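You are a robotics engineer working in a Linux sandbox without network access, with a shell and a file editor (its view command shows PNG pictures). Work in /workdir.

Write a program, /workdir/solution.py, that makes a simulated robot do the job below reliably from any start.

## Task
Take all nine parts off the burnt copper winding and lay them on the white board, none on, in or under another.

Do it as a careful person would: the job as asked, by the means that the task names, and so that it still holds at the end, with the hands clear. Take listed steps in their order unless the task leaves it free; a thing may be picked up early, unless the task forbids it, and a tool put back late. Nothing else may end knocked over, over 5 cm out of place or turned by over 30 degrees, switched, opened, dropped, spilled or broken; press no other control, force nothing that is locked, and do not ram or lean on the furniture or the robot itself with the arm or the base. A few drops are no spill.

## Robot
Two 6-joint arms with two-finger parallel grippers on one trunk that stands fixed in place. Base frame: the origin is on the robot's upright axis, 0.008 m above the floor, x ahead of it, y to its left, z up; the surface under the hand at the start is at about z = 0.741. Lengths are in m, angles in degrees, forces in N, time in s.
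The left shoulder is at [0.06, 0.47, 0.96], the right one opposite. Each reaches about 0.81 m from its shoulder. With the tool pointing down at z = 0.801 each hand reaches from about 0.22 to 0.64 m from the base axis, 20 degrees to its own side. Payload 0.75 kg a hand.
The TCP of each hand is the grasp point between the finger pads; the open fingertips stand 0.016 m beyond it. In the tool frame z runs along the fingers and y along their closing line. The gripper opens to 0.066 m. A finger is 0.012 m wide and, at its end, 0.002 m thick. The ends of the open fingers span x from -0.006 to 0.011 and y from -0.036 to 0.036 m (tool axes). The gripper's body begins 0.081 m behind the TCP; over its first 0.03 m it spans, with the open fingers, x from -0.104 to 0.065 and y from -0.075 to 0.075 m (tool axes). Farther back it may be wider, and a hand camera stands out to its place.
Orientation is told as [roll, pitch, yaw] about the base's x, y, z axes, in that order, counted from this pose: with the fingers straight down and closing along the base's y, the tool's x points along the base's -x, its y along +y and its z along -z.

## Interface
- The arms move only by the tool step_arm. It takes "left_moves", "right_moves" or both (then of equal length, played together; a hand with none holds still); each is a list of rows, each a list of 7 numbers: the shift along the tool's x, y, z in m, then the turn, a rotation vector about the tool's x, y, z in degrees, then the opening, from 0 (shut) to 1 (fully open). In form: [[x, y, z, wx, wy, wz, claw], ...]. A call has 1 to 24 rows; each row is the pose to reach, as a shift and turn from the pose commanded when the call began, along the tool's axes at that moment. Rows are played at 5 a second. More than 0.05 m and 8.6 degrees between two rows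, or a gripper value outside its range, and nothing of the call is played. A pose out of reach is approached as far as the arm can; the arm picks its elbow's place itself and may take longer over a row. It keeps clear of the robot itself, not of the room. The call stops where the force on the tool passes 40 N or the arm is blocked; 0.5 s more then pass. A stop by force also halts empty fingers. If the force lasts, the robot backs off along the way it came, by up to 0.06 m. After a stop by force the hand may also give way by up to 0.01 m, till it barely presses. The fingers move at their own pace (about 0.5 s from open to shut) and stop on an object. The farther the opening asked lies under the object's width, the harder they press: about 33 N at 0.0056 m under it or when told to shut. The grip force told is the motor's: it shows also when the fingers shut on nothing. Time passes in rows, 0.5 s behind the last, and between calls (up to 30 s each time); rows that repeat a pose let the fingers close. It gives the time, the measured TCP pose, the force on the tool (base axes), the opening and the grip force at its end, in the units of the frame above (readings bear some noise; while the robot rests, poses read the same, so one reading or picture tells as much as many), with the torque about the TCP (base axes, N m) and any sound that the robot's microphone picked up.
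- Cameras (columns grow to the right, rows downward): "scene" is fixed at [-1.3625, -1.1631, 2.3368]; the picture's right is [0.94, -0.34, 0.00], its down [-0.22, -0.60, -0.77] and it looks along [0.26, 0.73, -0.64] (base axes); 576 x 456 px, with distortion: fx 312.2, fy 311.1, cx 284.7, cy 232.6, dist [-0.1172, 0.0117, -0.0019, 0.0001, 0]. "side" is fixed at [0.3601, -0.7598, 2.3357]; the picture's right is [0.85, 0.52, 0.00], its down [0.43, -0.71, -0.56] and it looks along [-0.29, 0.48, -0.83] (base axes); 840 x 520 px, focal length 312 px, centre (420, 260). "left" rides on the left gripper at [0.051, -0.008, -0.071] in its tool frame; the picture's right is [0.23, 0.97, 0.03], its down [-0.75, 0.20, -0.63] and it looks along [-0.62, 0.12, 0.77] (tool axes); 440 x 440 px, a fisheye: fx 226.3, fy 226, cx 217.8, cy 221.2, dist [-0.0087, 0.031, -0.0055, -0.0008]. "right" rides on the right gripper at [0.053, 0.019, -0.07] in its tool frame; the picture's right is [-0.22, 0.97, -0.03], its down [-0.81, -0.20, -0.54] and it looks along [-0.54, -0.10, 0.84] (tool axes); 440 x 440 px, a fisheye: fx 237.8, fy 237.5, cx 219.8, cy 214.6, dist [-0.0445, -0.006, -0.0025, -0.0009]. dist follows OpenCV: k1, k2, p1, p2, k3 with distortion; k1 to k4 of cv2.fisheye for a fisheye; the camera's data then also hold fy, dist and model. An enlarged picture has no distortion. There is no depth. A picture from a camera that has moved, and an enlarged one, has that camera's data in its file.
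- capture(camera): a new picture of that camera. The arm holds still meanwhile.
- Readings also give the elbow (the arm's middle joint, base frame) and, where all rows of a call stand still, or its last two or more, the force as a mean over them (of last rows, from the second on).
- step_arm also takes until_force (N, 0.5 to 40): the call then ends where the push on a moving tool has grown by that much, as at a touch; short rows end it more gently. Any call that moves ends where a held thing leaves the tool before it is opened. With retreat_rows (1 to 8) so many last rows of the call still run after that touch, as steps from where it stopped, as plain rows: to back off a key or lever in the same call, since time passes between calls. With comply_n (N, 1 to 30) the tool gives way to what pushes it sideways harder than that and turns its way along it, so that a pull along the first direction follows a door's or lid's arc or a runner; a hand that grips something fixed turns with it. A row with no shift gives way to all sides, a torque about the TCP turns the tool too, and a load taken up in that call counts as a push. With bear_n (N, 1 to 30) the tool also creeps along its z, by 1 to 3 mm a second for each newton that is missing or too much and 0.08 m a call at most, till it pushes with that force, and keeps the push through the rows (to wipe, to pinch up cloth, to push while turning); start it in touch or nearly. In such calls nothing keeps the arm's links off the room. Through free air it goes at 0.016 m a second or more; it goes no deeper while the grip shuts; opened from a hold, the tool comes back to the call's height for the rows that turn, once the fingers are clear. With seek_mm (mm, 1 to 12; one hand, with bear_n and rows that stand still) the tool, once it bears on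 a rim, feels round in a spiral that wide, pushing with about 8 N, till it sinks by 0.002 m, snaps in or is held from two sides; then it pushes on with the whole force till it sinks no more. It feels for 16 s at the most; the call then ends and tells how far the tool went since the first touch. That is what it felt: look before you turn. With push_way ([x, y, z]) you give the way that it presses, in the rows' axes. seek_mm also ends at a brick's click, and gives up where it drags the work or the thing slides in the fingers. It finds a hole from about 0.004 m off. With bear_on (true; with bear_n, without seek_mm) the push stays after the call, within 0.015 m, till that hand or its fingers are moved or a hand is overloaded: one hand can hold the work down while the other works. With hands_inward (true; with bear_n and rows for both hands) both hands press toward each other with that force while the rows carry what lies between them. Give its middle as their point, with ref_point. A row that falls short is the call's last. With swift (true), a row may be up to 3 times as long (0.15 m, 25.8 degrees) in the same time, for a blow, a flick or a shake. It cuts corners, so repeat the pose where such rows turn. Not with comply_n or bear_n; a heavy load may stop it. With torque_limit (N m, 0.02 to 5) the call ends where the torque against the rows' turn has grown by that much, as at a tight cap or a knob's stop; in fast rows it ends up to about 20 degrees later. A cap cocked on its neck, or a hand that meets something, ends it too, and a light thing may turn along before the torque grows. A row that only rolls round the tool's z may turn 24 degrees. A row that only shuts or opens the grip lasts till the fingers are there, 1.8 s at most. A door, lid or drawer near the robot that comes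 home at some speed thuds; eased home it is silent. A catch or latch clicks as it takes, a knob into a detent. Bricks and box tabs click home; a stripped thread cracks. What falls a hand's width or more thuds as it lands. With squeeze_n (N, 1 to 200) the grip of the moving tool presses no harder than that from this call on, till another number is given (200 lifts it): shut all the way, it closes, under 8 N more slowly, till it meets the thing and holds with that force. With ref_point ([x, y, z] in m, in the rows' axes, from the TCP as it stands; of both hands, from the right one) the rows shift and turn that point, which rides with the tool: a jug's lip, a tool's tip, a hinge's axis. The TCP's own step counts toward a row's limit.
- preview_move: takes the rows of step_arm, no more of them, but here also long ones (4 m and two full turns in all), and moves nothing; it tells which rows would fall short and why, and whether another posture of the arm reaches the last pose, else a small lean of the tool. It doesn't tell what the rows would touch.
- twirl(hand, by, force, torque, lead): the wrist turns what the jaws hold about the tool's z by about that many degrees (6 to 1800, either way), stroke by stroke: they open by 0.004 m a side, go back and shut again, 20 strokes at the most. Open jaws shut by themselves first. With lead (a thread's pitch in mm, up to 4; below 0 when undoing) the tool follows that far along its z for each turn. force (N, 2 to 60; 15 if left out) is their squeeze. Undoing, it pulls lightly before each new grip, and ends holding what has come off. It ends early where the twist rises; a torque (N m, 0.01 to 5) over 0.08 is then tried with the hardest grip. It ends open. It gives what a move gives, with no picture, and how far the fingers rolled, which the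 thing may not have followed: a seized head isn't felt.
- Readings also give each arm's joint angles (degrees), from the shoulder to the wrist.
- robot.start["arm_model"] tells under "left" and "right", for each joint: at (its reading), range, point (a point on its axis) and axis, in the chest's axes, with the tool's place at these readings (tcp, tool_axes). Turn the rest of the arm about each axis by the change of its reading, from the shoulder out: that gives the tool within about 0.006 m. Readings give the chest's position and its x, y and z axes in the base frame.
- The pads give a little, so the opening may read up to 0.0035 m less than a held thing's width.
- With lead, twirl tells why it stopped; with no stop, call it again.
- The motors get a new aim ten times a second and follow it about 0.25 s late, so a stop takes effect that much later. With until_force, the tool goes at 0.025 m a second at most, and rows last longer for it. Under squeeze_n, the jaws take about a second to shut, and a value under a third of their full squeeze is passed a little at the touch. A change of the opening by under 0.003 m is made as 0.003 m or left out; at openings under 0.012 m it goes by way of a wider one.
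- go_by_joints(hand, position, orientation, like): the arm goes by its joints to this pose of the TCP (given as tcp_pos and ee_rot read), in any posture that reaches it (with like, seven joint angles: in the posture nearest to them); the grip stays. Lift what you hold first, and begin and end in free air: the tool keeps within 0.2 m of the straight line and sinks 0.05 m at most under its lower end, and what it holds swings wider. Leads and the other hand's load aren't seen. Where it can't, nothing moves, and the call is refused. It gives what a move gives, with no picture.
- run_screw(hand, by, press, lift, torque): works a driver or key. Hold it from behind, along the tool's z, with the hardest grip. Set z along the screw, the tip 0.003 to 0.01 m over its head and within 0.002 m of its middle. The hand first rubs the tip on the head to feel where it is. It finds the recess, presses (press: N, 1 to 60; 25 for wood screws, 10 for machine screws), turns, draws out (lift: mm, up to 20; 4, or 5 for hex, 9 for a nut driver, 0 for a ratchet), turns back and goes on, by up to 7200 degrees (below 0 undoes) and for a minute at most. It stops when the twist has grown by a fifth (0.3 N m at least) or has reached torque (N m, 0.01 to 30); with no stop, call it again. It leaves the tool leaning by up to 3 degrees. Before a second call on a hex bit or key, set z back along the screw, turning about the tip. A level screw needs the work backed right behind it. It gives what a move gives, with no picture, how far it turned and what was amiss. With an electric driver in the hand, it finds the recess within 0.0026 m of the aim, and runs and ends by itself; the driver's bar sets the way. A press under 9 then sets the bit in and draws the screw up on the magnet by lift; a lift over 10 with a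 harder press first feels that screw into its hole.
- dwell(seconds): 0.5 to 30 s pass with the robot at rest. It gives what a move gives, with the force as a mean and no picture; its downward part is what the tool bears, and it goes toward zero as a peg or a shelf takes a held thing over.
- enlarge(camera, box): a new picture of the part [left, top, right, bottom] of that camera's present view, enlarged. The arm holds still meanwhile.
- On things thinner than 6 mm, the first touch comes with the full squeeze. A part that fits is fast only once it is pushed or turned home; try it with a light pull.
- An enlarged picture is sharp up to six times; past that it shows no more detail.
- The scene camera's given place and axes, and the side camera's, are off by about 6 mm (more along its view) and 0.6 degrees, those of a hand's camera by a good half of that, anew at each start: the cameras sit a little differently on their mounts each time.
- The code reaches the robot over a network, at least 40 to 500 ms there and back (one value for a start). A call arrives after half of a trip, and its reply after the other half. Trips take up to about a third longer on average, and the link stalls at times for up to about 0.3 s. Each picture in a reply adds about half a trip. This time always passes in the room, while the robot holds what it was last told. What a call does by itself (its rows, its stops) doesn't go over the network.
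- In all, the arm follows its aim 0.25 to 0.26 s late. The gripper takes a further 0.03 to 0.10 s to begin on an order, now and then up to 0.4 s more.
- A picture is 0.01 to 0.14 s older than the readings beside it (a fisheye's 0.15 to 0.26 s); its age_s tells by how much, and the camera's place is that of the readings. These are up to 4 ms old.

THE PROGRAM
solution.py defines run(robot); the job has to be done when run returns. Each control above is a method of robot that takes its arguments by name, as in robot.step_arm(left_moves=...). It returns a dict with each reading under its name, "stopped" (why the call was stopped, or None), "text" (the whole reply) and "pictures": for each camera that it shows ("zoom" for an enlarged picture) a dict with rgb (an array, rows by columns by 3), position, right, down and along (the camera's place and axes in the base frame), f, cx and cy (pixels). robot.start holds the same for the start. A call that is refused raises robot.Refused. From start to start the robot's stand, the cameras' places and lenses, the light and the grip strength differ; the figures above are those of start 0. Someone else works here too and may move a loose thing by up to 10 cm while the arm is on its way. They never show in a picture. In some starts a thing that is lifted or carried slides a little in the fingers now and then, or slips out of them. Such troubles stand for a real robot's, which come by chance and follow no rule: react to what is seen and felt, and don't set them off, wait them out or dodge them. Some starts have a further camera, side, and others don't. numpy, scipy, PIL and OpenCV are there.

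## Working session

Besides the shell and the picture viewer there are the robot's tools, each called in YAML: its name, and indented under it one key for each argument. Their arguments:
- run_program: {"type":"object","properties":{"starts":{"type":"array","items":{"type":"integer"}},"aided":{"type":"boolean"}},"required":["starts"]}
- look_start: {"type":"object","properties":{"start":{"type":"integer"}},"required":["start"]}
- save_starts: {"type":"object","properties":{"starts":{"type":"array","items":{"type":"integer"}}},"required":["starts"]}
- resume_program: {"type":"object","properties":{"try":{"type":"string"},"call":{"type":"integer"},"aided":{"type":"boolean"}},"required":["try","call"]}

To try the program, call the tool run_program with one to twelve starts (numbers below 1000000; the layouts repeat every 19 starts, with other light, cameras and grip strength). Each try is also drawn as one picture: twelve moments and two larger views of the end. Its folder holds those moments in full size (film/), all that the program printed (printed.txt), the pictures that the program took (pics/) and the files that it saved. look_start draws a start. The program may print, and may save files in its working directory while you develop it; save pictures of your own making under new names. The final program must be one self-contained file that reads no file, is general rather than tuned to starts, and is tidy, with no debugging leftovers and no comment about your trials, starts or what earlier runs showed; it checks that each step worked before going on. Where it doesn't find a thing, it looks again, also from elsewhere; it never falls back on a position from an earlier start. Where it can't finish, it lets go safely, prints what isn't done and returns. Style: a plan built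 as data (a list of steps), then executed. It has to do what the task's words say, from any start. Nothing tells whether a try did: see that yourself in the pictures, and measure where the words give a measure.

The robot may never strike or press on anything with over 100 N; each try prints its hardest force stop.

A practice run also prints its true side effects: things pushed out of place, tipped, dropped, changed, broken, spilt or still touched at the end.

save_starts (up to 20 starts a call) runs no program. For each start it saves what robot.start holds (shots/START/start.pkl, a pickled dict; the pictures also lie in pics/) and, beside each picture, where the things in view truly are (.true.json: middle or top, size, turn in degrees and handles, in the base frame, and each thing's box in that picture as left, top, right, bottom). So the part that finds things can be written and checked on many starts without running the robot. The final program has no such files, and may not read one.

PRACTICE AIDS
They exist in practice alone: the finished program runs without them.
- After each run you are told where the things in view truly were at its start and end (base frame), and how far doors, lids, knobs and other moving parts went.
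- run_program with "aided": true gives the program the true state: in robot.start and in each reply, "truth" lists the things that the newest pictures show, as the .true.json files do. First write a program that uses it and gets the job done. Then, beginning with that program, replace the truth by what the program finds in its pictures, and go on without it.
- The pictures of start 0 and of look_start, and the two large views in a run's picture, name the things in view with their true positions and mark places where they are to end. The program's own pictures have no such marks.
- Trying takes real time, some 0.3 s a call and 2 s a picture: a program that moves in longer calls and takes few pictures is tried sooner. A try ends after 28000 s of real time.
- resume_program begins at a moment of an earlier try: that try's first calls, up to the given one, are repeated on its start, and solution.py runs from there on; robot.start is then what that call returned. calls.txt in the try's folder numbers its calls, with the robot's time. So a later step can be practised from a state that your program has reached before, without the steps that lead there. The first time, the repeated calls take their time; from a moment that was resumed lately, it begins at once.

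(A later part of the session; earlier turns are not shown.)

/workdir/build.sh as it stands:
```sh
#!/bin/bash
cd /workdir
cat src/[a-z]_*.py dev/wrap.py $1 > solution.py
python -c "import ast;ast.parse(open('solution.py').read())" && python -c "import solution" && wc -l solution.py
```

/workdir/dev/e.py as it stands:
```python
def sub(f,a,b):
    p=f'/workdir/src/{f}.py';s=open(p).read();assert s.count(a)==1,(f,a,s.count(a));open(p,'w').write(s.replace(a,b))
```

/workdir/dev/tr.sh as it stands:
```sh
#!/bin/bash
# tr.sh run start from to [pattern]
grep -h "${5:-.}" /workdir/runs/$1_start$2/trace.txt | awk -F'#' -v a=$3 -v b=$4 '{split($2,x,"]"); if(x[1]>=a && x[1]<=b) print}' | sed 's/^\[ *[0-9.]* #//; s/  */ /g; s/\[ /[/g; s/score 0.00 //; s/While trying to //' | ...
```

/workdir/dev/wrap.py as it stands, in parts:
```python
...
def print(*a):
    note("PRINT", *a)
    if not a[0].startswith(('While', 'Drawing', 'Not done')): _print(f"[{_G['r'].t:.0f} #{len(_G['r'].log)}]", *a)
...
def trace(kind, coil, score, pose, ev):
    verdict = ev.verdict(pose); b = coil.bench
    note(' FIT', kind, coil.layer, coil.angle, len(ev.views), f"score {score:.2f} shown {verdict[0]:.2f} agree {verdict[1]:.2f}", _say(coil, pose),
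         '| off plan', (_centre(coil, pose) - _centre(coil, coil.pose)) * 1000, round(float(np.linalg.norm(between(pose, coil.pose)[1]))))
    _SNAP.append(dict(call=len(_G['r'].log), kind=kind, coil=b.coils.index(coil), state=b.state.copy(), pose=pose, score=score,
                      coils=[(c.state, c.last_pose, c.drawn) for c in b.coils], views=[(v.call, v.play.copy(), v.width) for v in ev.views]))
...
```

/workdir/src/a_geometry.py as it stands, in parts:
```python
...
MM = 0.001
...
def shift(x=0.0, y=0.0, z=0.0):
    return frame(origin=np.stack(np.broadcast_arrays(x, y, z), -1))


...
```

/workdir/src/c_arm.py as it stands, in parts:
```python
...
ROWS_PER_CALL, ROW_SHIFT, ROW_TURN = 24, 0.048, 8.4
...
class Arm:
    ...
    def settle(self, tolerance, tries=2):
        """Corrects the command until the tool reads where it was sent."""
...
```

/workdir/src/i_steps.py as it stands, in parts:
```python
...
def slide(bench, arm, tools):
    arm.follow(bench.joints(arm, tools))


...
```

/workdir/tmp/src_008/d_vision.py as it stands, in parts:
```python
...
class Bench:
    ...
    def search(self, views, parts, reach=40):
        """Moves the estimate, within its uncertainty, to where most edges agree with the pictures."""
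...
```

```bash
cd /workdir; for s in 0 1 3 4 5 6 9 12; do echo "== $s $(grep STATE runs/009_start$s/trace.txt | tail -1 | cut -c20-60)"; grep -B1 'TEST drop' runs/009_start$s/trace.txt | grep -v 'TEST\|--' | cut -c1-90; grep 'PRINT' runs/009_start$s/trace.txt | grep -v 'test drop' | sed 's/While trying to //' | cut -c1-170 | head -8; done
```

```text
== 0 None [461.3 166.6 852.1] 0.0 0.995 [ 480.
[ 322.5 #151]     pick l 18 p [396  16 960] e [-0.6  0.1 -4.9] F [-9.2, 11.9, -3.0] w 8.7 
[ 499.2 #241]     pick.go r 10 p [ 414 -276  801] e [ 0.1  2.3 -4.4] F [12.3, 7.8, -6.1] w
[ 824.8 #408]     pick.pick.slide r 7 p [ 383 -118  812] e [-1.6 -1.8 -3.8] F [-2.8, -1.8,
[ 898.1 #445]     pick l 19 p [360  28 924] e [-1.   1.2 -3.3] F [-10.1, 14.1, -1.5] w 8.7
[1453.2 #571] PRINT check the board: not all coils lay well, so the board needs another look.
[1727.7 #629] PRINT check the board: not all coils lay well, so the board needs another look.
[1982.8 #687] PRINT check the board: not all coils lay well, so the board needs another look.
[2228.4 #745] PRINT check the board: not all coils lay well, so the board needs another look.
[2543.7 #821] PRINT check the board: not all coils lay well, so the board needs another look.
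== 1 None [456.9  98.1 855.9] -2.3 0.96 [ 462.
[ 264.5 #141]     pick l 1 p [373 -55 949] e [ 0.8 -0.9 -0.1] F [-6.9, 14.9, -0.1] w 8.7  
[ 454.9 #244]     pick.go r 13 p [ 440 -336  809] e [-0.5 -1.6 -3.1] F [-8.6, -2.1, 2.9] w
[ 752.4 #408]     pick.go r 12 p [ 302 -383  822] e [2.  2.2 1.9] F [10.3, 3.2, -5.7] w 4.
[ 863.7 #468]     pick l 11 p [ 347   -9 1012] e [0.1 0.9 2.9] F [-3.4, 6.3, 1.4] w 8.7  
[ 201.7 #104] PRINT tidy the board: stopped in row 1 (right hand): the force on the tool passed its limit at 40 N (the readings are from after the stop); the commanded po
[ 313.6 #163] PRINT tidy the board: stopped in row 1 (right hand): the force on the tool passed its limit at 40 N (the readings are from after the stop); the commanded po
[1009.0 #543] PRINT All nine coils lie apart on the board.
== 3 None [378.8 242.  866. ] -1.5 0.972 [ 386
[ 288.0 #131]     pick l 12 p [ 352  115 1030] e [ 0.7  0.4 -3.2] F [-9.2, 10.8, -4.6] w 8
[ 407.0 #192]     pick.go r 9 p [ 337 -230  824] e [0.1 2.4 1. ] F [8.6, 9.5, -5.6] w 8.3 
[ 754.0 #357]     pick.go r 7 p [434 -86 826] e [-1.9 -0.8 -2.2] F [-10.9, -12.1, 2.8] w 5
[ 880.6 #415]     pick l 3 p [ 303  134 1010] e [-0.9 -0.2 -4. ] F [-7.6, 10.4, -4.5] w 8.
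[1124.4 #519] PRINT tidy the board: the coils do not yet lie well.
[1191.0 #548] PRINT All nine coils lie apart on the board.
== 4 None [405.8 135.7 869.7] 6.4 0.978 [ 464.
[ 320.8 #131]     pick l 20 p [ 367   -3 1002] e [-1.2  1.  -3.3] F [-6.0, 14.1, -2.3] w 8
[ 457.5 #191]     pick.go r 11 p [ 410 -313  822] e [-2.   1.8 -2.3] F [13.1, 6.3, -5.7] w
[ 822.8 #347]     pick.go r 12 p [ 310 -376  830] e [-1.9  1.6 -0.8] F [11.9, 3.6, -5.3] w
[ 968.3 #405]     pick l 14 p [ 312   51 1031] e [1.  1.1 1.5] F [-10.1, 12.6, -5.0] w 8.8
[ 141.2 #53] PRINT take off the upper coil from 270 degrees: stopped in row 16 (left hand): the force on the tool passed its limit at 40 N (the readings are from after th
[1551.5 #528] PRINT check the board: not all coils lay well, so the board needs another look.
[1823.2 #578] PRINT check the board: not all coils lay well, so the board needs another look.
[2075.4 #628] PRINT check the board: not all coils lay well, so the board needs another look.
[2330.1 #681] PRINT check the board: not all coils lay well, so the board needs another look.
[2589.4 #731] PRINT check the board: not all coils lay well, so the board needs another look.
[2846.8 #781] PRINT check the board: not all coils lay well, so the board needs another look.
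[2846.8 #781] PRINT Could not check the board.
== 5 None [356.4 209.4 843.1] -3.4 0.858 [ 352
[ 251.6 #127]     pick l 14 p [333  60 980] e [-1.  -1.9 -2.6] F [-9.6, 10.8, -3.4] w 7.1 
[ 374.1 #191]     pick.go r 9 p [ 327 -258  818] e [3.2 0.3 0.8] F [9.8, 8.2, -7.8] w 7.6 
[ 666.3 #354]     pick.go r 8 p [ 261 -210  819] e [-0.9 -0.1  0.6] F [8.0, 10.6, -5.8] w 
[ 791.8 #416]     pick l 11 p [421  99 942] e [ 1.4 -1.2 -3.5] F [-9.4, 13.4, -1.3] w 7.1 
[1125.4 #542] PRINT All nine coils lie apart on the board.
== 6 None [480.5 113.8 858.6] 3.3 0.996 [ 520.
[ 266.9 #132]     pick l 1 p [ 478  -26 1099] e [ 1.6 -0.7 -5.8] F [-10.5, 16.2, -8.2] w 8
[ 377.1 #193]     pick.go r 11 p [ 493 -322  808] e [-1.   0.7 -4.6] F [15.2, 6.0, -5.6] w
[ 687.5 #350]     pick.pick.slide r 7 p [ 388 -170  817] e [ 0.2  1.7 -1.9] F [-2.2, -1.2,
[ 752.5 #383]     pick l 16 p [447 -39 992] e [-0.7  0.5 -0.8] F [-15.1, 17.3, -4.7] w 9.0
[ 900.4 #474] PRINT tidy the board: the coils do not yet lie well.
[ 950.4 #502] PRINT All nine coils lie apart on the board.
== 9 None [415.7 254.5 847.4] 1.8 0.911 [443.7
[ 249.0 #125]     pick l 13 p [352 126 982] e [-0.4  0.2 -0.8] F [-9.8, 10.0, -2.7] w 7.8 
[ 417.6 #208]     pick.go r 13 p [ 530 -154  809] e [ 0.6  0.9 -1.8] F [-22.3, -14.0, 0.4]
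[ 736.6 #378]     pick.go r 10 p [ 324 -251  807] e [-2.6  0.9 -0.9] F [8.7, 7.0, -7.5] w 
[ 855.3 #438]     pick l 7 p [257 205 988] e [-0.5  0.7 -1.9] F [8.0, -4.7, -4.4] w 7.8  
[1364.5 #555] PRINT check the board: not all coils lay well, so the board needs another look.
[1594.6 #605] PRINT check the board: not all coils lay well, so the board needs another look.
[1834.5 #655] PRINT check the board: not all coils lay well, so the board needs another look.
[2055.9 #705] PRINT check the board: not all coils lay well, so the board needs another look.
[2276.6 #755] PRINT check the board: not all coils lay well, so the board needs another look.
[2507.8 #805] PRINT check the board: not all coils lay well, so the board needs another look.
[2507.8 #805] PRINT Could not check the board.
[2507.8 #805] PRINT Not done: the lower coil from 180 degrees does not lie free on the board (it is lost).
== 12 None [434.3  35.9 862.9] -5.9 0.945 [ 416
[ 243.6 #119]     pick r 7 p [ 336  -24 1040] e [ 1.  -0.6 -1.3] F [13.7, 14.2, 2.9] w 10.
[ 742.1 #323]     pick.go r 8 p [ 408 -388  825] e [-3.5 -1.9 -6.6] F [-13.0, 0.2, 1.0] w 
[1009.5 #447]     pick r 15 p [ 339 -128  981] e [-0.5 -0.7  0.5] F [9.4, 15.0, 1.0] w 7.7
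[ 520.7 #195] PRINT tidy the board: stopped in row 12 (right hand): the force on the tool passed its limit at 49 N (the readings are from after the stop); the commanded p
[ 809.4 #357] PRINT tidy the board: the lower coil from 300 degrees is no longer where it was.
[1298.6 #542] PRINT check the board: not all coils lay well, so the board needs another look.
[1537.3 #596] PRINT check the board: not all coils lay well, so the board needs another look.
[1763.7 #647] PRINT check the board: not all coils lay well, so the board needs another look.
[1983.4 #698] PRINT check the board: not all coils lay well, so the board needs another look.
[2217.0 #749] PRINT check the board: not all coils lay well, so the board needs another look.
[2443.4 #800] PRINT check the board: not all coils lay well, so the board needs another look.
```

```bash
cd /workdir && W=170 dev/tr.sh 009 1 95 112; echo; W=170 dev/tr.sh 009 1 143 172 | grep -v ' go \|look'; echo;  W=150 dev/tr.sh 009 4 43 62 
```

```text
95] look right True {'stator': 46, 'board': 59} play [-0.9 -0.2 -0.1 0.1 -0.2 -0.2] 0.2s
96] go r 15 p [314 -242 908] e [-0.1 1.5 3.4] F [6.8, 9.6, -2.0] w 66.0 
97] look right True {'stator': 72, 'board': 84} play [-0.7 0.2 -0.2 -0.2 -0.1 -0.1] 0.2s
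97] FIT flat upper 210 2 score 0.58 shown 1.00 agree 1.00 c [372.5 -275.8 755.6] dir 132 tilt 90 face 1.00 | true upper d [-1.5 -0.8 2.6] yaw -49.0 tilt 89 | off plan [0.
97] PLAN upper 210 lying close right i 30 depth 11.0 lean 0 beta 0 [41.4 37.9 105.7 -2.1 35.9 -1.2] 0.5s
98] pick.pick.go r 7 p [338 -230 810] e [-1.7 0.1 -0.6] F [-8.5, -6.9, 3.6] w 30.0 
99] look right True {'stator': 4, 'board': 54} play [-0.3 1. -1. 0.1 0. -0.4] 0.2s
99] FIT near upper 210 1 shown 0.84 agree 1.00 c [372. -274.3 755.6] dir 132 tilt 90 face 1.00 | true upper d [-2. 0.7 2.6] yaw -49.0 tilt 89 | off plan [-0.5 1.5 0. ] 0
100] pick.pick.slide r 4 p [338 -230 784] e [-0.7 -0. -0.4] F [3.0, 3.3, 4.4] w 30.0 
101] pick.pick.slide r 5 p [338 -230 761] e [-0.8 -0.1 1.5] F [1.4, 0.9, 8.8] w 30.0 
102] pick.pick.settle r 1 p [338 -230 761] e [-0.6 -0.3 1.5] F [-3.3, -1.4, 17.4] w 29.6 
103] pick.pick.settle r 1 p [338 -230 761] e [-0.7 -0.3 1.4] F [-4.2, -2.6, 18.7] w 29.6 
104] pick.pick.set_opening r 2 p [341 -232 761] e [2.4 -2.6 1.4] F [1.3, 3.9, -0.2] w 17.8 stopped in row 1 (right hand): the force on the tool passed its limit at 40 N (
104] PRINT tidy the board: stopped in row 1 (right hand): the force on the tool passed its limit at 40 N (the readings are from after the stop); the commanded pose is now
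105] recover.set_opening r 2 p [341 -233 761] e [0.1 -0.4 0. ] F [2.8, 2.5, -1.8] w 27.6 
106] recover.slide r 6 p [341 -233 813] e [-0.2 -0.4 2.4] F [-1.2, -3.4, -7.2] w 27.6 
107] go r 9 p [382 -235 916] e [0.1 0.3 4.3] F [-2.5, -3.6, -7.5] w 65.7 
108] look right True {'stator': 123, 'board': 82} play [-0. 0.4 0.7 -0.1 -0.3 0.1] 0.2s
109] go r 11 p [334 -216 907] e [-0.1 -0.1 3. ] F [8.6, 12.5, -1.5] w 65.7 
110] look right True {'board': 79} play [-0.8 0.3 -0.3 -0.2 0. -0.2] 0.2s
110] FIT flat upper 210 2 score 0.57 shown 1.00 agree 1.00 c [373.3 -276.4 755.4] dir 131 tilt 90 face 1.00 | true upper d [-0.7 -1.4 2.4] yaw -49.0 tilt 89 | off plan [1
110] PLAN upper 210 lying close right i 26 depth 8.5 lean 1 beta -10 [40.1 40.2 101.1 -1.3 39.1 33.8] 0.6s
111] pick.pick.go r 7 p [358 -224 811] e [0.5 0.7 1. ] F [2.5, 3.2, 4.4] w 29.6 
112] look right True {'stator': 0, 'board': 46} play [0.8 -0.1 0. 0.1 0.1 -0.4] 0.2s
112] FIT near upper 210 1 shown 0.70 agree 1.00 c [372.9 -276.6 755.4] dir 131 tilt 90 face 1.00 | true upper d [-1.1 -1.6 2.4] yaw -49.0 tilt 89 | off plan [-0.4 -0.2 0.

143] pick.set_opening l 2 p [372 -57 951] e [0.2 -2.6 1.6] F [-4.9, 13.0, -0.2] w 0.0 
143] PRINT take off the upper coil from 150 degrees: test drop.
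144] recover.set_opening l 2 p [372 -57 951] e [0.2 -2.6 1.7] F [-4.8, 11.8, -0.3] w 22.0 
149] FIT flat upper 150 2 score -1.14 shown 0.92 agree 0.00 c [391.7 -51.2 754.8] dir 108 tilt 90 face 1.00 | true lower d [-26.3 -84.2 -82.2] yaw -122.0 tilt 0 | off pla
149] FIT wide upper 150 2 score 0.50 shown 1.00 agree 1.00 c [265.8 -69. 754.8] dir 71 tilt 90 face 1.00 | true upper d [-1.2 -1. 9.8] yaw -8.0 tilt 88 | off plan [-125.4
152] FIT flat upper 150 3 score -1.36 shown 1.00 agree 0.00 c [360.1 -72.1 754.9] dir 130 tilt 90 face 1.00 | true upper d [93.1 -4.1 9.9] yaw -8.0 tilt 88 | off plan [-3
152] FIT wide upper 150 3 score 0.57 shown 1.00 agree 1.00 c [265.9 -69.5 754.9] dir 71 tilt 90 face 1.00 | true upper d [-1.1 -1.5 9.9] yaw -8.0 tilt 88 | off plan [-125
152] FIT free upper 150 3 score 0.45 shown 1.00 agree 1.00 c [263.8 -67.7 741.8] dir 72 tilt 89 face -0.99 | true upper d [-3.2 0.3 -3.2] yaw -8.0 tilt 88 | off plan [-12
154] FIT flat upper 150 4 score 0.55 shown 1.00 agree 0.99 c [266.6 -69.4 752. ] dir 71 tilt 87 face -1.00 | true upper d [-0.4 -1.4 7. ] yaw -8.0 tilt 88 | off plan [2.9
154] FIT wide upper 150 4 score 0.55 shown 1.00 agree 1.00 c [266.8 -69.1 752. ] dir 71 tilt 87 face -1.00 | true upper d [-0.2 -1.1 7. ] yaw -8.0 tilt 88 | off plan [3.1
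154] FIT free upper 150 4 score 0.45 shown 1.00 agree 1.00 c [263.9 -67.4 742. ] dir 72 tilt 88 face -0.99 | true upper d [-3.1 0.6 -3. ] yaw -8.0 tilt 88 | off plan [0.1
156] FIT flat upper 150 5 score 0.56 shown 1.00 agree 1.00 c [266.4 -69.7 752.1] dir 71 tilt 87 face -1.00 | true upper d [-0.6 -1.7 7.1] yaw -8.0 tilt 88 | off plan [2.5
156] FIT wide upper 150 5 score 0.56 shown 1.00 agree 1.00 c [266.4 -69.6 752.1] dir 71 tilt 87 face -1.00 | true upper d [-0.6 -1.6 7.1] yaw -8.0 tilt 88 | off plan [2.5
156] FIT free upper 150 5 score 0.51 shown 1.00 agree 1.00 c [264.6 -67.6 743.5] dir 73 tilt 90 face -0.99 | true upper d [-2.4 0.4 -1.5] yaw -8.0 tilt 88 | off plan [0.7
156] PLAN upper 150 astray right i 40 depth 9.5 lean 13 beta -10 [64.4 49.6 84.7 -13.6 34.8 -4.7] 0.4s
157] pick.pick.go r 10 p [287 -46 805] e [-0. 1.3 0.6] F [6.9, 14.7, -4.4] w 30.0 
159] pick.pick.slide r 4 p [292 -45 779] e [1.8 1.2 0.3] F [-6.1, -10.7, 4.4] w 30.0 
160] pick.pick.settle r 1 p [292 -45 778] e [1.7 1.3 0.2] F [4.6, 9.4, -6.0] w 30.0 
161] pick.pick.settle r 1 p [288 -48 776] e [-1.7 -1.3 -2.5] F [5.7, 14.9, -5.7] w 30.0 
162] pick.pick.slide r 5 p [292 -44 760] e [-1.9 -1.1 5.6] F [-12.0, -21.5, 17.4] w 29.8 
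163] pick.pick.settle r 1 p [293 -44 759] e [-1.7 -0.5 5.3] F [-0.5, 2.8, 4.5] w 29.9 stopped in row 1 (right hand): the force on the tool passed its limit at 40 N (the r
163] PRINT tidy the board: stopped in row 1 (right hand): the force on the tool passed its limit at 40 N (the readings are from after the stop); the commanded pose is now
164] recover.slide r 6 p [284 -50 811] e [-0.2 0.2 2.8] F [6.8, 12.6, -5.6] w 30.0 
168] FIT flat upper 150 2 score 0.50 shown 1.00 agree 1.00 c [265. -69.5 753.2] dir 72 tilt 87 face -1.00 | true upper d [-2. -1.5 8.2] yaw -8.0 tilt 88 | off plan [0.5 -
168] FIT wide upper 150 2 score 0.50 shown 1.00 agree 1.00 c [265.2 -69.4 753.2] dir 72 tilt 87 face -1.00 | true upper d [-1.8 -1.4 8.2] yaw -8.0 tilt 88 | off plan [0.6
171] FIT flat upper 150 3 score 0.54 shown 1.00 agree 0.99 c [264.7 -68.7 753.5] dir 72 tilt 87 face -1.00 | true upper d [-2.3 -0.7 8.5] yaw -8.0 tilt 88 | off plan [0.1
171] FIT wide upper 150 3 score 0.54 shown 1.00 agree 0.99 c [264.6 -68.6 753.5] dir 72 tilt 87 face -1.00 | true upper d [-2.4 -0.6 8.5] yaw -8.0 tilt 88 | off plan [0.1
171] FIT free upper 150 3 score 0.42 shown 1.00 agree 1.00 c [266.1 -68.6 745.4] dir 73 tilt 87 face -0.98 | true upper d [-0.9 -0.6 0.4] yaw -8.0 tilt 88 | off plan [1.5
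171] PLAN upper 150 astray right i 32 depth 7.0 lean 11 beta -10 [67.6 55.5 72.3 -15.7 48.1 104.5] 0.7s
172] pick.pick.go r 7 p [282 -16 806] e [0.1 0.4 2.2] F [0.7, 4.5, 4.5] w 30.0 

43] pick l 8 p [323 -116 901] e [2.4 0.3 -2.5] F [-7.2, 19.1, -1.1] w 9.7 
44] pick l 3 p [323 -116 901] e [2.6 0.3 -2.4] F [-2.9, 7.2, 1.9] w 9.0 
45] lay.go l 5 p [337 -122 871] e [15.7 -5.6 37.5] F [6.1, -6.6, 21.5] w 8.8 
46] look left True {'board': 31} play [-0. -0. 0. 0. 0. 0.1] 0.2s
47] lay.go l 9 p [348 -158 920] e [0.9 0.1 -3.4] F [-12.2, 24.6, -2.9] w 8.6 
48] look left True {'board': 28} play [-0. -0.1 0.3 0. 0.1 0. ] 0.2s
49] lay.slide l 4 p [348 -156 882] e [0.6 1.2 -4.1] F [1.4, -2.9, 4.4] w 8.6 
50] lay.settle l 1 p [347 -156 877] e [0.1 1.3 -9.2] F [-0.6, 0.4, -6.7] w 8.6 
51] lay.settle l 1 p [348 -157 884] e [0.8 0.3 -2.9] F [0.6, -1.5, -7.7] w 8.6 
52] lay.slide l 16 p [339 -128 873] e [11.4 -28.5 91. ] F [-3.5, 7.1, -0.8] w 8.1 stopped in row 16 (left hand): the force on the tool passed its limi
53] lay.set_opening l 2 p [338 -128 872] e [-1. 0.1 -0.7] F [-3.2, 2.2, -3.6] w 22.2 
53] PRINT take off the upper coil from 270 degrees: stopped in row 16 (left hand): the force on the tool passed its limit at 40 N (the readings are fr
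54] go l 24 p [324 474 1131] e [-2.7 4.3 -0.6] F [10.5, -0.2, 4.9] w 22.0 
55] go r 11 p [357 -210 1028] e [3.6 0.3 -0.9] F [-10.5, -8.0, -4.1] w 66.0 
56] look right True {'stator': 18, 'board': 80} play [-0.1 0.2 -0. 0.1 0.1 -0.1] 0.2s
57] go r 12 p [386 -273 999] e [4.7 0.7 -1.6] F [1.7, 2.3, 3.5] w 66.0 
58] look right True {'stator': 87, 'board': 71} play [0.4 0.6 1.2 -0.1 -0.1 -0.1] 0.2s
58] FIT flat upper 270 2 score 0.27 shown 1.00 agree 0.80 c [353.9 -150.5 764.7] dir 116 tilt 87 face -1.00 | true upper d [-3.1 13.5 -0.3] yaw 116.0 
58] FIT wide upper 270 2 score 0.55 shown 1.00 agree 1.00 c [358.1 -158.7 764.7] dir -64 tilt 87 face -1.00 | true upper d [1.1 5.3 -0.3] yaw 116.0 ti
58] PLAN upper 270 lying close right i 14 depth 8.5 lean 3 beta 0 [44.9 48. 81.9 -2.9 53. 111. ] 0.4s
59] pick.pick.go r 13 p [385 -154 824] e [3.1 3.1 0.5] F [-7.2, -6.7, 3.3] w 29.9 
60] look right True {'board': 16} play [0.1 -0.3 -0.4 0.1 0. -0. ] 0.2s
60] FIT near upper 270 1 shown 0.80 agree 1.00 c [359.6 -159.9 764.7] dir -64 tilt 87 face -1.00 | true upper d [2.6 4.1 -0.3] yaw 116.0 tilt 89 | off
61] pick.pick.slide r 4 p [388 -159 797] e [3.3 1. -1. ] F [1.9, 3.0, 4.7] w 29.9 
62] pick.pick.settle r 1 p [384 -158 796] e [-0.1 1.2 -2.4] F [11.2, 11.1, -4.2] w 29.9 
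```

```bash
cd /workdir && W=170 dev/tr.sh 009 12 120 215 | grep -v 'look\|FIT flat\|FIT wide' | awk '!/\] go / || /stopped/'
```

```text
120] pick.set_opening r 2 p [335 -26 1041] e [-0.6 -1.6 -1. ] F [8.6, 9.9, -0.3] w 20.3 thud 
121] pick.set_opening r 2 p [334 -25 1041] e [-1. -1.3 -0.8] F [13.0, 15.0, 4.0] w 0.0 thud 
121] PRINT take off the upper coil from 150 degrees: test drop.
122] recover.set_opening r 2 p [335 -25 1041] e [-0.8 -1.5 -0.9] F [11.8, 11.9, 1.6] w 22.0 
128] FIT free upper 150 3 score 0.02 shown 0.52 agree 0.84 c [552.8 148.8 853.9] dir -2 tilt 15 face 0.14 | true lower d [72.8 56.8 6.9] yaw 54.0 tilt 0 | off plan [216.5
130] FIT free upper 150 4 score 0.04 shown 0.52 agree 0.88 c [558. 141.6 853.3] dir 69 tilt 15 face -0.13 | true lower d [78. 49.6 6.3] yaw 54.0 tilt 0 | off plan [221.7 
132] FIT free upper 150 5 shown 0.02 agree 1.00 c [535.8 -369.3 774.9] dir 174 tilt 86 face -1.00 | true upper d [1.8 9.7 9.9] yaw -7.0 tilt 89 | off plan [199.4 -323.2 -
137] FIT free upper 150 6 shown 0.02 agree 1.00 c [535.9 -369.8 773.9] dir 166 tilt 84 face -0.99 | true upper d [1.9 9.2 8.9] yaw -7.0 tilt 89 | off plan [199.5 -323.7 -
141] FIT free upper 150 7 score 0.01 shown 0.13 agree 0.75 c [535.7 -456.8 771.8] dir 171 tilt 83 face -0.99 | true upper d [9.7 8.2 6.8] yaw -7.0 tilt 89 | off plan [199
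144] FIT free upper 150 8 score 0.01 shown 0.10 agree 1.00 c [534.1 -454.1 775.2] dir 168 tilt 82 face -0.98 | true upper d [8.1 10.9 10.2] yaw -7.0 tilt 89 | off plan [1
147] FIT free upper 150 9 shown 0.03 agree 0.50 c [525.8 -449.7 776.3] dir 174 tilt 83 face -0.99 | true upper d [-0.2 15.3 11.3] yaw -7.0 tilt 89 | off plan [189.4 -403.
150] FIT free upper 150 10 shown 0.05 agree 0.33 c [524.6 -458.7 777.6] dir 176 tilt 91 face -0.97 | true upper d [-1.4 6.3 12.6] yaw -7.0 tilt 89 | off plan [188.2 -412.
153] FIT free upper 150 11 shown 0.03 agree 0.50 c [525.5 -452. 781.3] dir 171 tilt 86 face -0.98 | true upper d [-0.5 13. 16.3] yaw -7.0 tilt 89 | off plan [189.2 -405.9
156] FIT free upper 150 12 shown 0.05 agree 0.33 c [528.1 -453.3 776.9] dir 174 tilt 83 face -0.98 | true upper d [2.1 11.7 11.9] yaw -7.0 tilt 89 | off plan [191.8 -407.
159] FIT free upper 150 13 shown 0.08 agree 0.20 c [535.4 -371. 774.2] dir 167 tilt 87 face -1.00 | true upper d [1.4 8. 9.2] yaw -7.0 tilt 89 | off plan [199. -324.9 -21
161] FIT free upper 150 14 shown 0.02 agree 1.00 c [528.7 -453.2 772.2] dir 175 tilt 79 face -0.98 | true upper d [2.7 11.8 7.2] yaw -7.0 tilt 89 | off plan [192.4 -407.1
163] FIT free upper 150 15 shown 0.03 agree 0.50 c [536.3 -368.3 773.9] dir 170 tilt 85 face -0.98 | true upper d [2.3 10.7 8.9] yaw -7.0 tilt 89 | off plan [200. -322.2 
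165] FIT free upper 150 16 shown 0.03 agree 0.50 c [524.8 -452. 775.5] dir 171 tilt 82 face -0.99 | true upper d [-1.2 13. 10.5] yaw -7.0 tilt 89 | off plan [188.5 -405.9
167] FIT free upper 150 17 shown 0.02 agree 0.00 c [530.3 -368.4 770.7] dir 175 tilt 82 face -0.98 | true upper d [-3.7 10.6 5.7] yaw -7.0 tilt 89 | off plan [194. -322.3
167] PLAN upper 90 seated right i 30 depth 16.0 lean 60 beta 0 [47.8 58.9 51.8 64.9 34.2 6. ] 0.8s
168] pick.pick.go r 24 p [412 53 968] e [-25. -5.9 33.5] F [4.3, 3.9, 4.8] w 30.1 
169] pick.pick.go r 7 p [438 59 934] e [1.7 -0.6 -0. ] F [4.5, 3.2, 4.3] w 30.1 
171] pick.pick.slide r 4 p [439 80 920] e [0.3 -0.1 -0.6] F [-12.9, -14.4, 1.5] w 30.1 
172] pick.pick.slide r 5 p [441 102 907] e [0.3 -0.1 -1.2] F [-14.1, -15.8, 3.3] w 30.1 
173] pick.pick.set_opening r 2 p [441 102 907] e [0.3 0.2 -1. ] F [-13.6, -15.7, 2.8] w 9.1 
174] pick.pick.slide r 17 p [441 102 998] e [-1.2 0.6 -9.9] F [-1.1, -0.9, -8.1] w 8.8 pop 
175] lay.go r 24 p [328 -286 832] e [1.6 1.6 0.5] F [2.5, 2.1, 5.4] w 8.8 
177] lay.slide r 4 p [328 -286 796] e [1.4 2.3 1.6] F [3.7, 3.5, 3.5] w 8.8 
178] lay.settle r 1 p [326 -288 794] e [-0. 0.7 -0.5] F [0.6, 1.5, 2.6] w 8.8 
179] lay.slide r 3 p [326 -288 778] e [-0.4 0.4 0.7] F [1.9, 2.2, 5.5] w 8.8 
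180] lay.set_opening r 2 p [326 -289 778] e [0.2 -0.2 0.8] F [3.5, 4.5, 12.7] w 21.0 
181] lay.slide r 5 p [320 -272 826] e [0.4 0.7 2.1] F [-0.6, -2.5, -8.5] w 21.7 
185] PLAN upper 90 lying close right i 46 depth 8.0 lean 3 beta 0 [23.5 32.9 111.8 3.3 35.7 82.2] 0.4s
186] pick.pick.go r 24 p [365 -304 842] e [-3.9 27.3 19.8] F [11.7, 7.4, -3.1] w 30.1 
187] pick.pick.go r 12 p [369 -332 824] e [-0.3 0. 1.4] F [11.9, 5.8, -4.7] w 30.1 
188] FIT near upper 90 1 shown 0.80 agree 1.00 c [345.8 -338.4 762.9] dir 116 tilt 87 face -1.00 | true upper d [1.8 0.6 -0.1] yaw 115.0 tilt 87 | off plan [0.3 -0.7 0. ]
189] pick.pick.slide r 4 p [368 -331 797] e [-0.7 -0. -0.8] F [4.0, 0.9, 5.6] w 30.1 
190] pick.pick.slide r 5 p [367 -328 773] e [-1.2 1.6 0.9] F [3.3, -0.7, 9.9] w 29.7 
191] pick.pick.settle r 1 p [367 -328 773] e [-1. 1.7 0.8] F [-0.9, 1.9, 13.9] w 29.4 
192] pick.pick.settle r 1 p [367 -328 773] e [-0.8 1.7 0.7] F [-2.8, 5.3, 15.9] w 29.0 
193] pick.pick.set_opening r 2 p [368 -329 773] e [0.5 0.9 0.7] F [-1.0, 4.2, 12.4] w 7.7 
194] pick.pick.slide r 7 p [370 -334 826] e [1.4 -4. -1.7] F [-2.6, -0.5, -9.0] w 7.7 
195] pick.go r 13 p [393 -108 825] e [26.7 -62.1 -0.3] F [4.0, 4.1, 6.6] w 7.7 stopped in row 12 (right hand): the force on the tool passed its limit at 49 N (the reading
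195] PRINT tidy the board: stopped in row 12 (right hand): the force on the tool passed its limit at 49 N (the readings are from after the stop); the commanded pose is no
196] recover.slide r 6 p [393 -108 874] e [-0.6 -0.5 -0.9] F [-2.3, -3.3, -8.1] w 7.7 
197] lay.go r 15 p [389 -419 824] e [2.8 3.7 -3.8] F [12.5, 1.5, -5.2] w 7.7 
199] lay.slide r 4 p [388 -419 786] e [1.8 3.7 -4.7] F [3.9, -0.3, 5.0] w 7.7 
200] lay.settle r 1 p [386 -422 790] e [-0.8 0.9 -0.4] F [-2.5, -0.8, -9.6] w 7.7 
201] lay.slide r 3 p [386 -421 774] e [-0.1 1.5 0.9] F [0.7, 0.3, 11.0] w 7.7 
202] lay.set_opening r 2 p [386 -418 774] e [0.1 4.3 0.8] F [0.1, 1.7, 11.5] w 21.3 
203] lay.slide r 5 p [388 -424 822] e [-1.5 -0.6 -0.1] F [-2.4, 0.0, -7.9] w 21.7 
207] PLAN lower 60 seated left i 30 depth 16.0 lean 18 beta 10 [-46. 52.5 50.1 15.1 69.4 -8.9] 0.4s
208] pick.pick.go r 11 p [315 -483 1130] e [-11.6 -12.8 -1.5] F [10.7, 1.4, 7.3] w 66.1 
209] pick.pick.go l 15 p [471 94 921] e [-1.4 1.8 -15.8] F [-12.7, 13.8, -0.7] w 30.1 
211] pick.pick.slide l 4 p [478 99 896] e [-0.8 3.2 -15.8] F [0.0, -1.1, 4.2] w 30.1 
212] pick.pick.settle l 1 p [478 97 903] e [-0.1 1.8 -8.3] F [16.3, -18.0, 0.1] w 30.1 
213] pick.pick.settle l 1 p [478 95 912] e [0.2 -0.4 0.7] F [0.8, -0.9, -7.2] w 30.1 
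214] pick.pick.slide l 5 p [485 98 893] e [-1. -0.9 5.5] F [-0.7, 0.0, 5.0] w 30.1 
215] pick.pick.settle l 1 p [486 98 889] e [0.6 -0.3 0.8] F [2.6, -2.8, 5.2] w 30.1 
```

```bash
cd /workdir && python - <<'E'
import re,glob,numpy as np
free=[];last=[]
for f in glob.glob('runs/00[789]*/trace.txt'):
    k=0;kind=''
    for l in open(f):
        if 'PLAN' in l: kind=l.split('PLAN')[1].split()[2];k=0
        m=re.search(r'pick\.(slide|settle|set_opening) . (\d+) p \[.*?\] e \[(.*?)\] F \[(.*?)\]',l)
        if m:
            if m[1]=='slide':k+=1
            if m[1]=='set_opening':k=9
            e=np.array(m[3].split(),float);F=np.array(m[4].split(','),float)
            if k==1: free.append((e[2],F[2]))
            if k==2: last.append((kind=='seated',e[2],F[2],m[1]=='settle'))
free=np.array(free);last=np.array(last)
print(len(free),free[np.argsort(-free[:,1])[:12]].tolist())
for s in (0,1):
    L=last[last[:,0]==s];print(s,len(L),(L[:,2]>12).sum(),L[np.argsort(-L[:,2])[:25],1:].tolist())
E
for s in 0 1 3 5 6 9 12; do grep -A14 'TEST loosen' runs/009_start$s/trace.txt | grep 'LAY\|lay.slide\|lay.go' | sed 's/  */ /g' | cut -c1-95 | awk -v s=$s '{print s, $0}' | grep -v 'slide . 4'; done | head -50
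```

```text
1130 [[1.1, 7.2], [5.4, 7.0], [0.2, 7.0], [-1.1, 6.9], [-1.5, 6.8], [3.4, 6.8], [3.7, 6.8], [1.3, 6.7], [0.3, 6.6], [7.2, 6.6], [5.3, 6.5], [1.3, 6.5]]
0 556 35 [[2.5, 20.1, 1.0], [1.4, 19.4, 1.0], [2.4, 19.2, 1.0], [1.4, 18.7, 1.0], [1.1, 18.4, 1.0], [1.5, 18.2, 1.0], [2.5, 17.5, 1.0], [5.6, 17.4, 0.0], [1.5, 17.4, 1.0], [1.7, 16.9, 1.0], [2.5, 16.8, 1.0], [0.7, 15.9, 1.0], [-0.4, 15.8, 1.0], [-0.0, 15.8, 1.0], [2.6, 15.7, 1.0], [2.5, 15.4, 1.0], [1.0, 14.4, 1.0], [0.9, 14.3, 1.0], [0.2, 14.2, 1.0], [0.8, 13.9, 1.0], [0.9, 13.6, 1.0], [-0.5, 13.5, 1.0], [1.5, 13.5, 1.0], [2.6, 13.4, 0.0], [0.5, 12.6, 1.0]]
1 385 0 [[0.0, 11.8, 0.0], [-2.1, 8.5, 1.0], [-0.3, 7.7, 0.0], [0.4, 7.2, 0.0], [-1.0, 7.0, 0.0], [-2.0, 7.0, 0.0], [-1.7, 7.0, 1.0], [1.0, 6.9, 0.0], [-0.4, 6.7, 0.0], [2.0, 6.7, 0.0], [-0.4, 6.5, 0.0], [1.3, 6.4, 0.0], [-1.8, 6.4, 0.0], [-0.1, 6.4, 0.0], [-0.8, 6.3, 0.0], [-1.4, 6.3, 0.0], [0.5, 6.3, 0.0], [0.7, 6.2, 0.0], [-1.3, 6.2, 0.0], [-0.7, 6.2, 0.0], [0.2, 6.2, 0.0], [2.1, 6.1, 0.0], [2.1, 6.1, 0.0], [-0.9, 6.1, 0.0], [0.6, 6.1, 0.0]]
0 [ 112.3 #45] lay.go l 5 p [388 -76 850] e [16.1 -5.9 39.6] F [5.1, -4.5, 22.8] w 8.9 
0 [ 115.2 #47] lay.go l 8 p [ 429 -132 905] e [ 0.3 1.8 -6.7] F [-15.3, 26.3, -3.3] w 8.7 
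0 [ 124.2 #52] lay.slide l 21 p [360 -54 757] e [-6.4 3.3 -0.1] F [1.2, -2.0, 3.7] w 9.3 
0 [ 127.2 #54] lay.slide l 5 p [336 -29 792] e [-5.9 5.1 -2.7] F [6.5, -12.0, -7.2] w 22.2 
0 [ 710.7 #345] lay.go l 5 p [372 -66 805] e [-0.8 1.9 -3. ] F [1.3, -3.3, 4.1] w 8.6 
0 [ 715.0 #349] lay.slide l 3 p [377 -67 753] e [ 0.5 -1. 0.1] F [-7.0, 15.8, 7.1] w 8.6 
0 [ 718.0 #351] lay.slide l 5 p [345 -56 786] e [ 1.3 1.9 -4.7] F [7.3, -17.4, -7.4] w 21.7 
1 [ 106.2 #46] lay.go r 5 p [ 418 -329 817] e [0.5 1. 0.4] F [4.9, 0.5, 2.8] w 7.9 
1 [ 112.1 #48] lay.go r 24 p [ 380 -316 913] e [-0.2 0. -5.5] F [11.8, 7.9, -4.3] w 7.9 
1 [ 113.0 #49] lay.go r 2 p [ 380 -315 920] e [0.1 1.2 2.1] F [11.2, 7.8, -4.4] w 7.9 
1 [ 120.2 #53] lay.slide r 21 p [ 380 -220 765] e [-1.6 -1.4 0.1] F [-9.9, -11.5, 5.4] w 7.5 
1 [ 122.8 #55] lay.slide r 5 p [ 382 -192 805] e [-0.7 -1. -2.7] F [-2.0, -3.6, -7.2] w 21.5 
1 [ 644.3 #346] lay.go l 5 p [ 329 -140 820] e [ 1.6 2.2 -0.4] F [1.2, 0.3, 5.1] w 8.3 
1 [ 647.8 #350] lay.slide l 3 p [ 327 -144 767] e [ 0.4 -1.5 1.2] F [-6.5, 17.0, 5.0] w 8.3 
1 [ 650.5 #352] lay.slide l 5 p [ 314 -118 800] e [-0.4 -0.1 -6.9] F [7.8, -19.6, -6.2] w 22.4 
3 [ 116.6 #47] lay.go l 5 p [411 -24 866] e [ 4.7 -2.4 9.9] F [3.7, -11.1, 16.3] w 8.3 
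3 [ 119.2 #49] lay.go l 5 p [434 -34 909] e [ -1.5 0.6 -16.6] F [0.6, -2.4, -7.3] w 7.9 
3 [ 128.2 #54] lay.slide l 21 p [344 -6 784] e [ 2.8 -2.6 11.4] F [0.4, -3.5, 6.1] w 8.3 
3 [ 132.2 #56] lay.slide l 5 p [316 4 819] e [ 2.3 -1.1 4.6] F [6.1, -14.0, -7.2] w 22.4 
3 [ 635.9 #299] lay.go l 5 p [331 -2 818] e [-1.3 5.3 -8.8] F [0.9, -1.3, 4.2] w 8.3 
3 [ 641.2 #304] lay.slide l 3 p [334 -9 778] e [ 0.9 -3.5 4.8] F [-6.3, 12.5, 5.0] w 8.3 
3 [ 645.6 #306] lay.slide l 5 p [306 1 816] e [ 0.4 -1.4 1.7] F [5.2, -13.1, -6.8] w 22.4 
5 [ 101.6 #46] lay.go l 5 p [321 -63 844] e [0. 1.5 0. ] F [1.6, -3.8, 4.3] w 7.1 
5 [ 105.1 #49] lay.slide l 6 p [323 -56 764] e [ 0.9 1.2 -0. ] F [-4.0, 5.4, 5.1] w 6.9 
5 [ 108.9 #51] lay.slide l 5 p [332 -27 801] e [ 0.1 0.3 -2.3] F [9.1, -13.4, -8.0] w 21.8 
5 [ 557.5 #289] lay.go l 5 p [308 -35 835] e [ 0.4 1.3 -3.5] F [2.2, -3.3, 4.5] w 7.1 
5 [ 561.7 #293] lay.slide l 6 p [312 -31 765] e [ 1.5 -0.6 1.1] F [1.2, -3.6, 4.1] w 6.9 
5 [ 565.0 #295] lay.slide l 5 p [326 -6 801] e [ 0.1 2.3 -4.5] F [10.3, -13.6, -7.7] w 21.8 
6 [ 119.3 #47] lay.go r 5 p [ 497 -249 826] e [-0.7 -0.2 -1. ] F [3.4, 3.6, 3.4] w 8.6 
6 [ 122.0 #49] lay.go r 8 p [ 579 -298 921] e [-2.3 0.2 -5. ] F [17.6, 10.4, -3.0] w 8.5 
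6 [ 129.5 #53] lay.slide r 21 p [ 528 -210 777] e [0.9 2.8 4.9] F [-10.2, -9.1, 6.0] w 8.3 
6 [ 132.4 #55] lay.slide r 5 p [ 503 -191 810] e [0.1 0.2 0.3] F [9.2, 7.9, -7.7] w 22.1 
6 [ 569.7 #291] lay.go l 5 p [ 364 -127 820] e [-2.2 1.3 -2.8] F [1.0, -3.1, 4.4] w 8.8 
6 [ 574.8 #296] lay.slide l 3 p [ 366 -129 769] e [-0.3 0.1 0.9] F [-7.2, 17.9, 5.9] w 8.7 
6 [ 577.6 #298] lay.slide l 5 p [ 346 -106 805] e [ 2.2 3. -4.1] F [8.6, -19.9, -6.0] w 21.7 
9 [ 104.5 #44] lay.go l 5 p [347 -51 857] e [-0.3 1.3 -3. ] F [1.3, -2.5, 3.8] w 7.8 
9 [ 110.5 #49] lay.slide l 10 p [352 -32 759] e [ 3.3 -0.3 3.5] F [1.8, -1.7, 4.7] w 7.3 
9 [ 113.3 #51] lay.slide l 5 p [359 1 792] e [ 1.6 2. -2.6] F [9.4, -12.6, -8.6] w 22.4 
9 [ 612.7 #315] lay.go l 5 p [391 4 836] e [ 1.6 2.4 -3.6] F [1.6, -2.6, 3.4] w 7.8 
9 [ 617.9 #320] lay.slide l 6 p [384 1 771] e [ 0.7 -1.3 6. ] F [0.5, -3.2, 4.2] w 7.5 
9 [ 620.8 #322] lay.slide l 5 p [358 10 808] e [0.8 1.2 0.5] F [6.7, -13.4, -7.6] w 21.6 
12 [ 109.9 #45] lay.go r 5 p [ 354 -303 835] e [0.6 2. 0.9] F [2.4, 3.1, 3.9] w 7.7 
12 [ 113.2 #47] lay.go r 11 p [ 534 -397 927] e [-0.3 1. -2.8] F [-16.7, -6.4, -2.8] w 7.7 
12 [ 119.7 #50] lay.slide r 21 p [ 519 -301 780] e [-0.5 2.4 -0.4] F [-14.8, -9.3, 4.7] w 7.7 
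12 [ 122.7 #52] lay.slide r 5 p [ 514 -275 819] e [-1.1 1.8 -3.2] F [-2.4, -2.6, -7.0] w 21.7 
12 [ 642.8 #264] lay.go r 5 p [ 355 -314 878] e [ 7. -1. -3.2] F [3.2, 2.1, 3.4] w 8.0 
12 [ 648.9 #269] lay.slide r 10 p [ 369 -303 789] e [0.4 1.2 2.1] F [-11.3, -7.0, 4.2] w 7.3 
12 [ 651.8 #271] lay.slide r 5 p [ 392 -282 827] e [-1.4 1. 1.6] F [-14.5, -10.2, 2.7] w 22.4 
```

```bash
cd /workdir && python - <<'E'
import sys;sys.path.insert(0,'dev')
from e import sub
sub('c_arm','''ROWS_PER_CALL,''','''BEARING_FORCE = 11  # newtons of upward force that the joints' friction alone does not explain
ROWS_PER_CALL,''') if False else None
sub('c_arm','''ROWS_PER_CALL, ROW_SHIFT''','''BEARING_FORCE = 11  # newtons upward that the joints' friction alone does not explain
ROWS_PER_CALL, ROW_SHIFT''')
sub('c_arm','''    def links(self, joints):''','''    @property
    def pressing(self):
        return self.reading[f"{self.side}_ft_force"][2] > BEARING_FORCE

    def links(self, joints):''')
sub('c_arm','''until the tool reads where it was sent."""''','''until the tool reads where it was sent, or rests on something."""''')
sub('c_arm','''            if np.linalg.norm(move) < tolerance and''','''            if self.pressing or np.linalg.norm(move) < tolerance and''')
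sub('i_steps','''    arm.settle(tolerance=1.5 * MM)
''','''    arm.settle(tolerance=1.5 * MM)
    if arm.pressing:
        tool = shift(z=max(arm.held_up, 0) + MM) @ tool
        slide(bench, arm, tool[None])
''')
sub('i_steps','''    for _ in range(4):
        amiss =''','''    for _ in range(6):
        amiss =''')
E
./build.sh
```

```text
1756 solution.py
```

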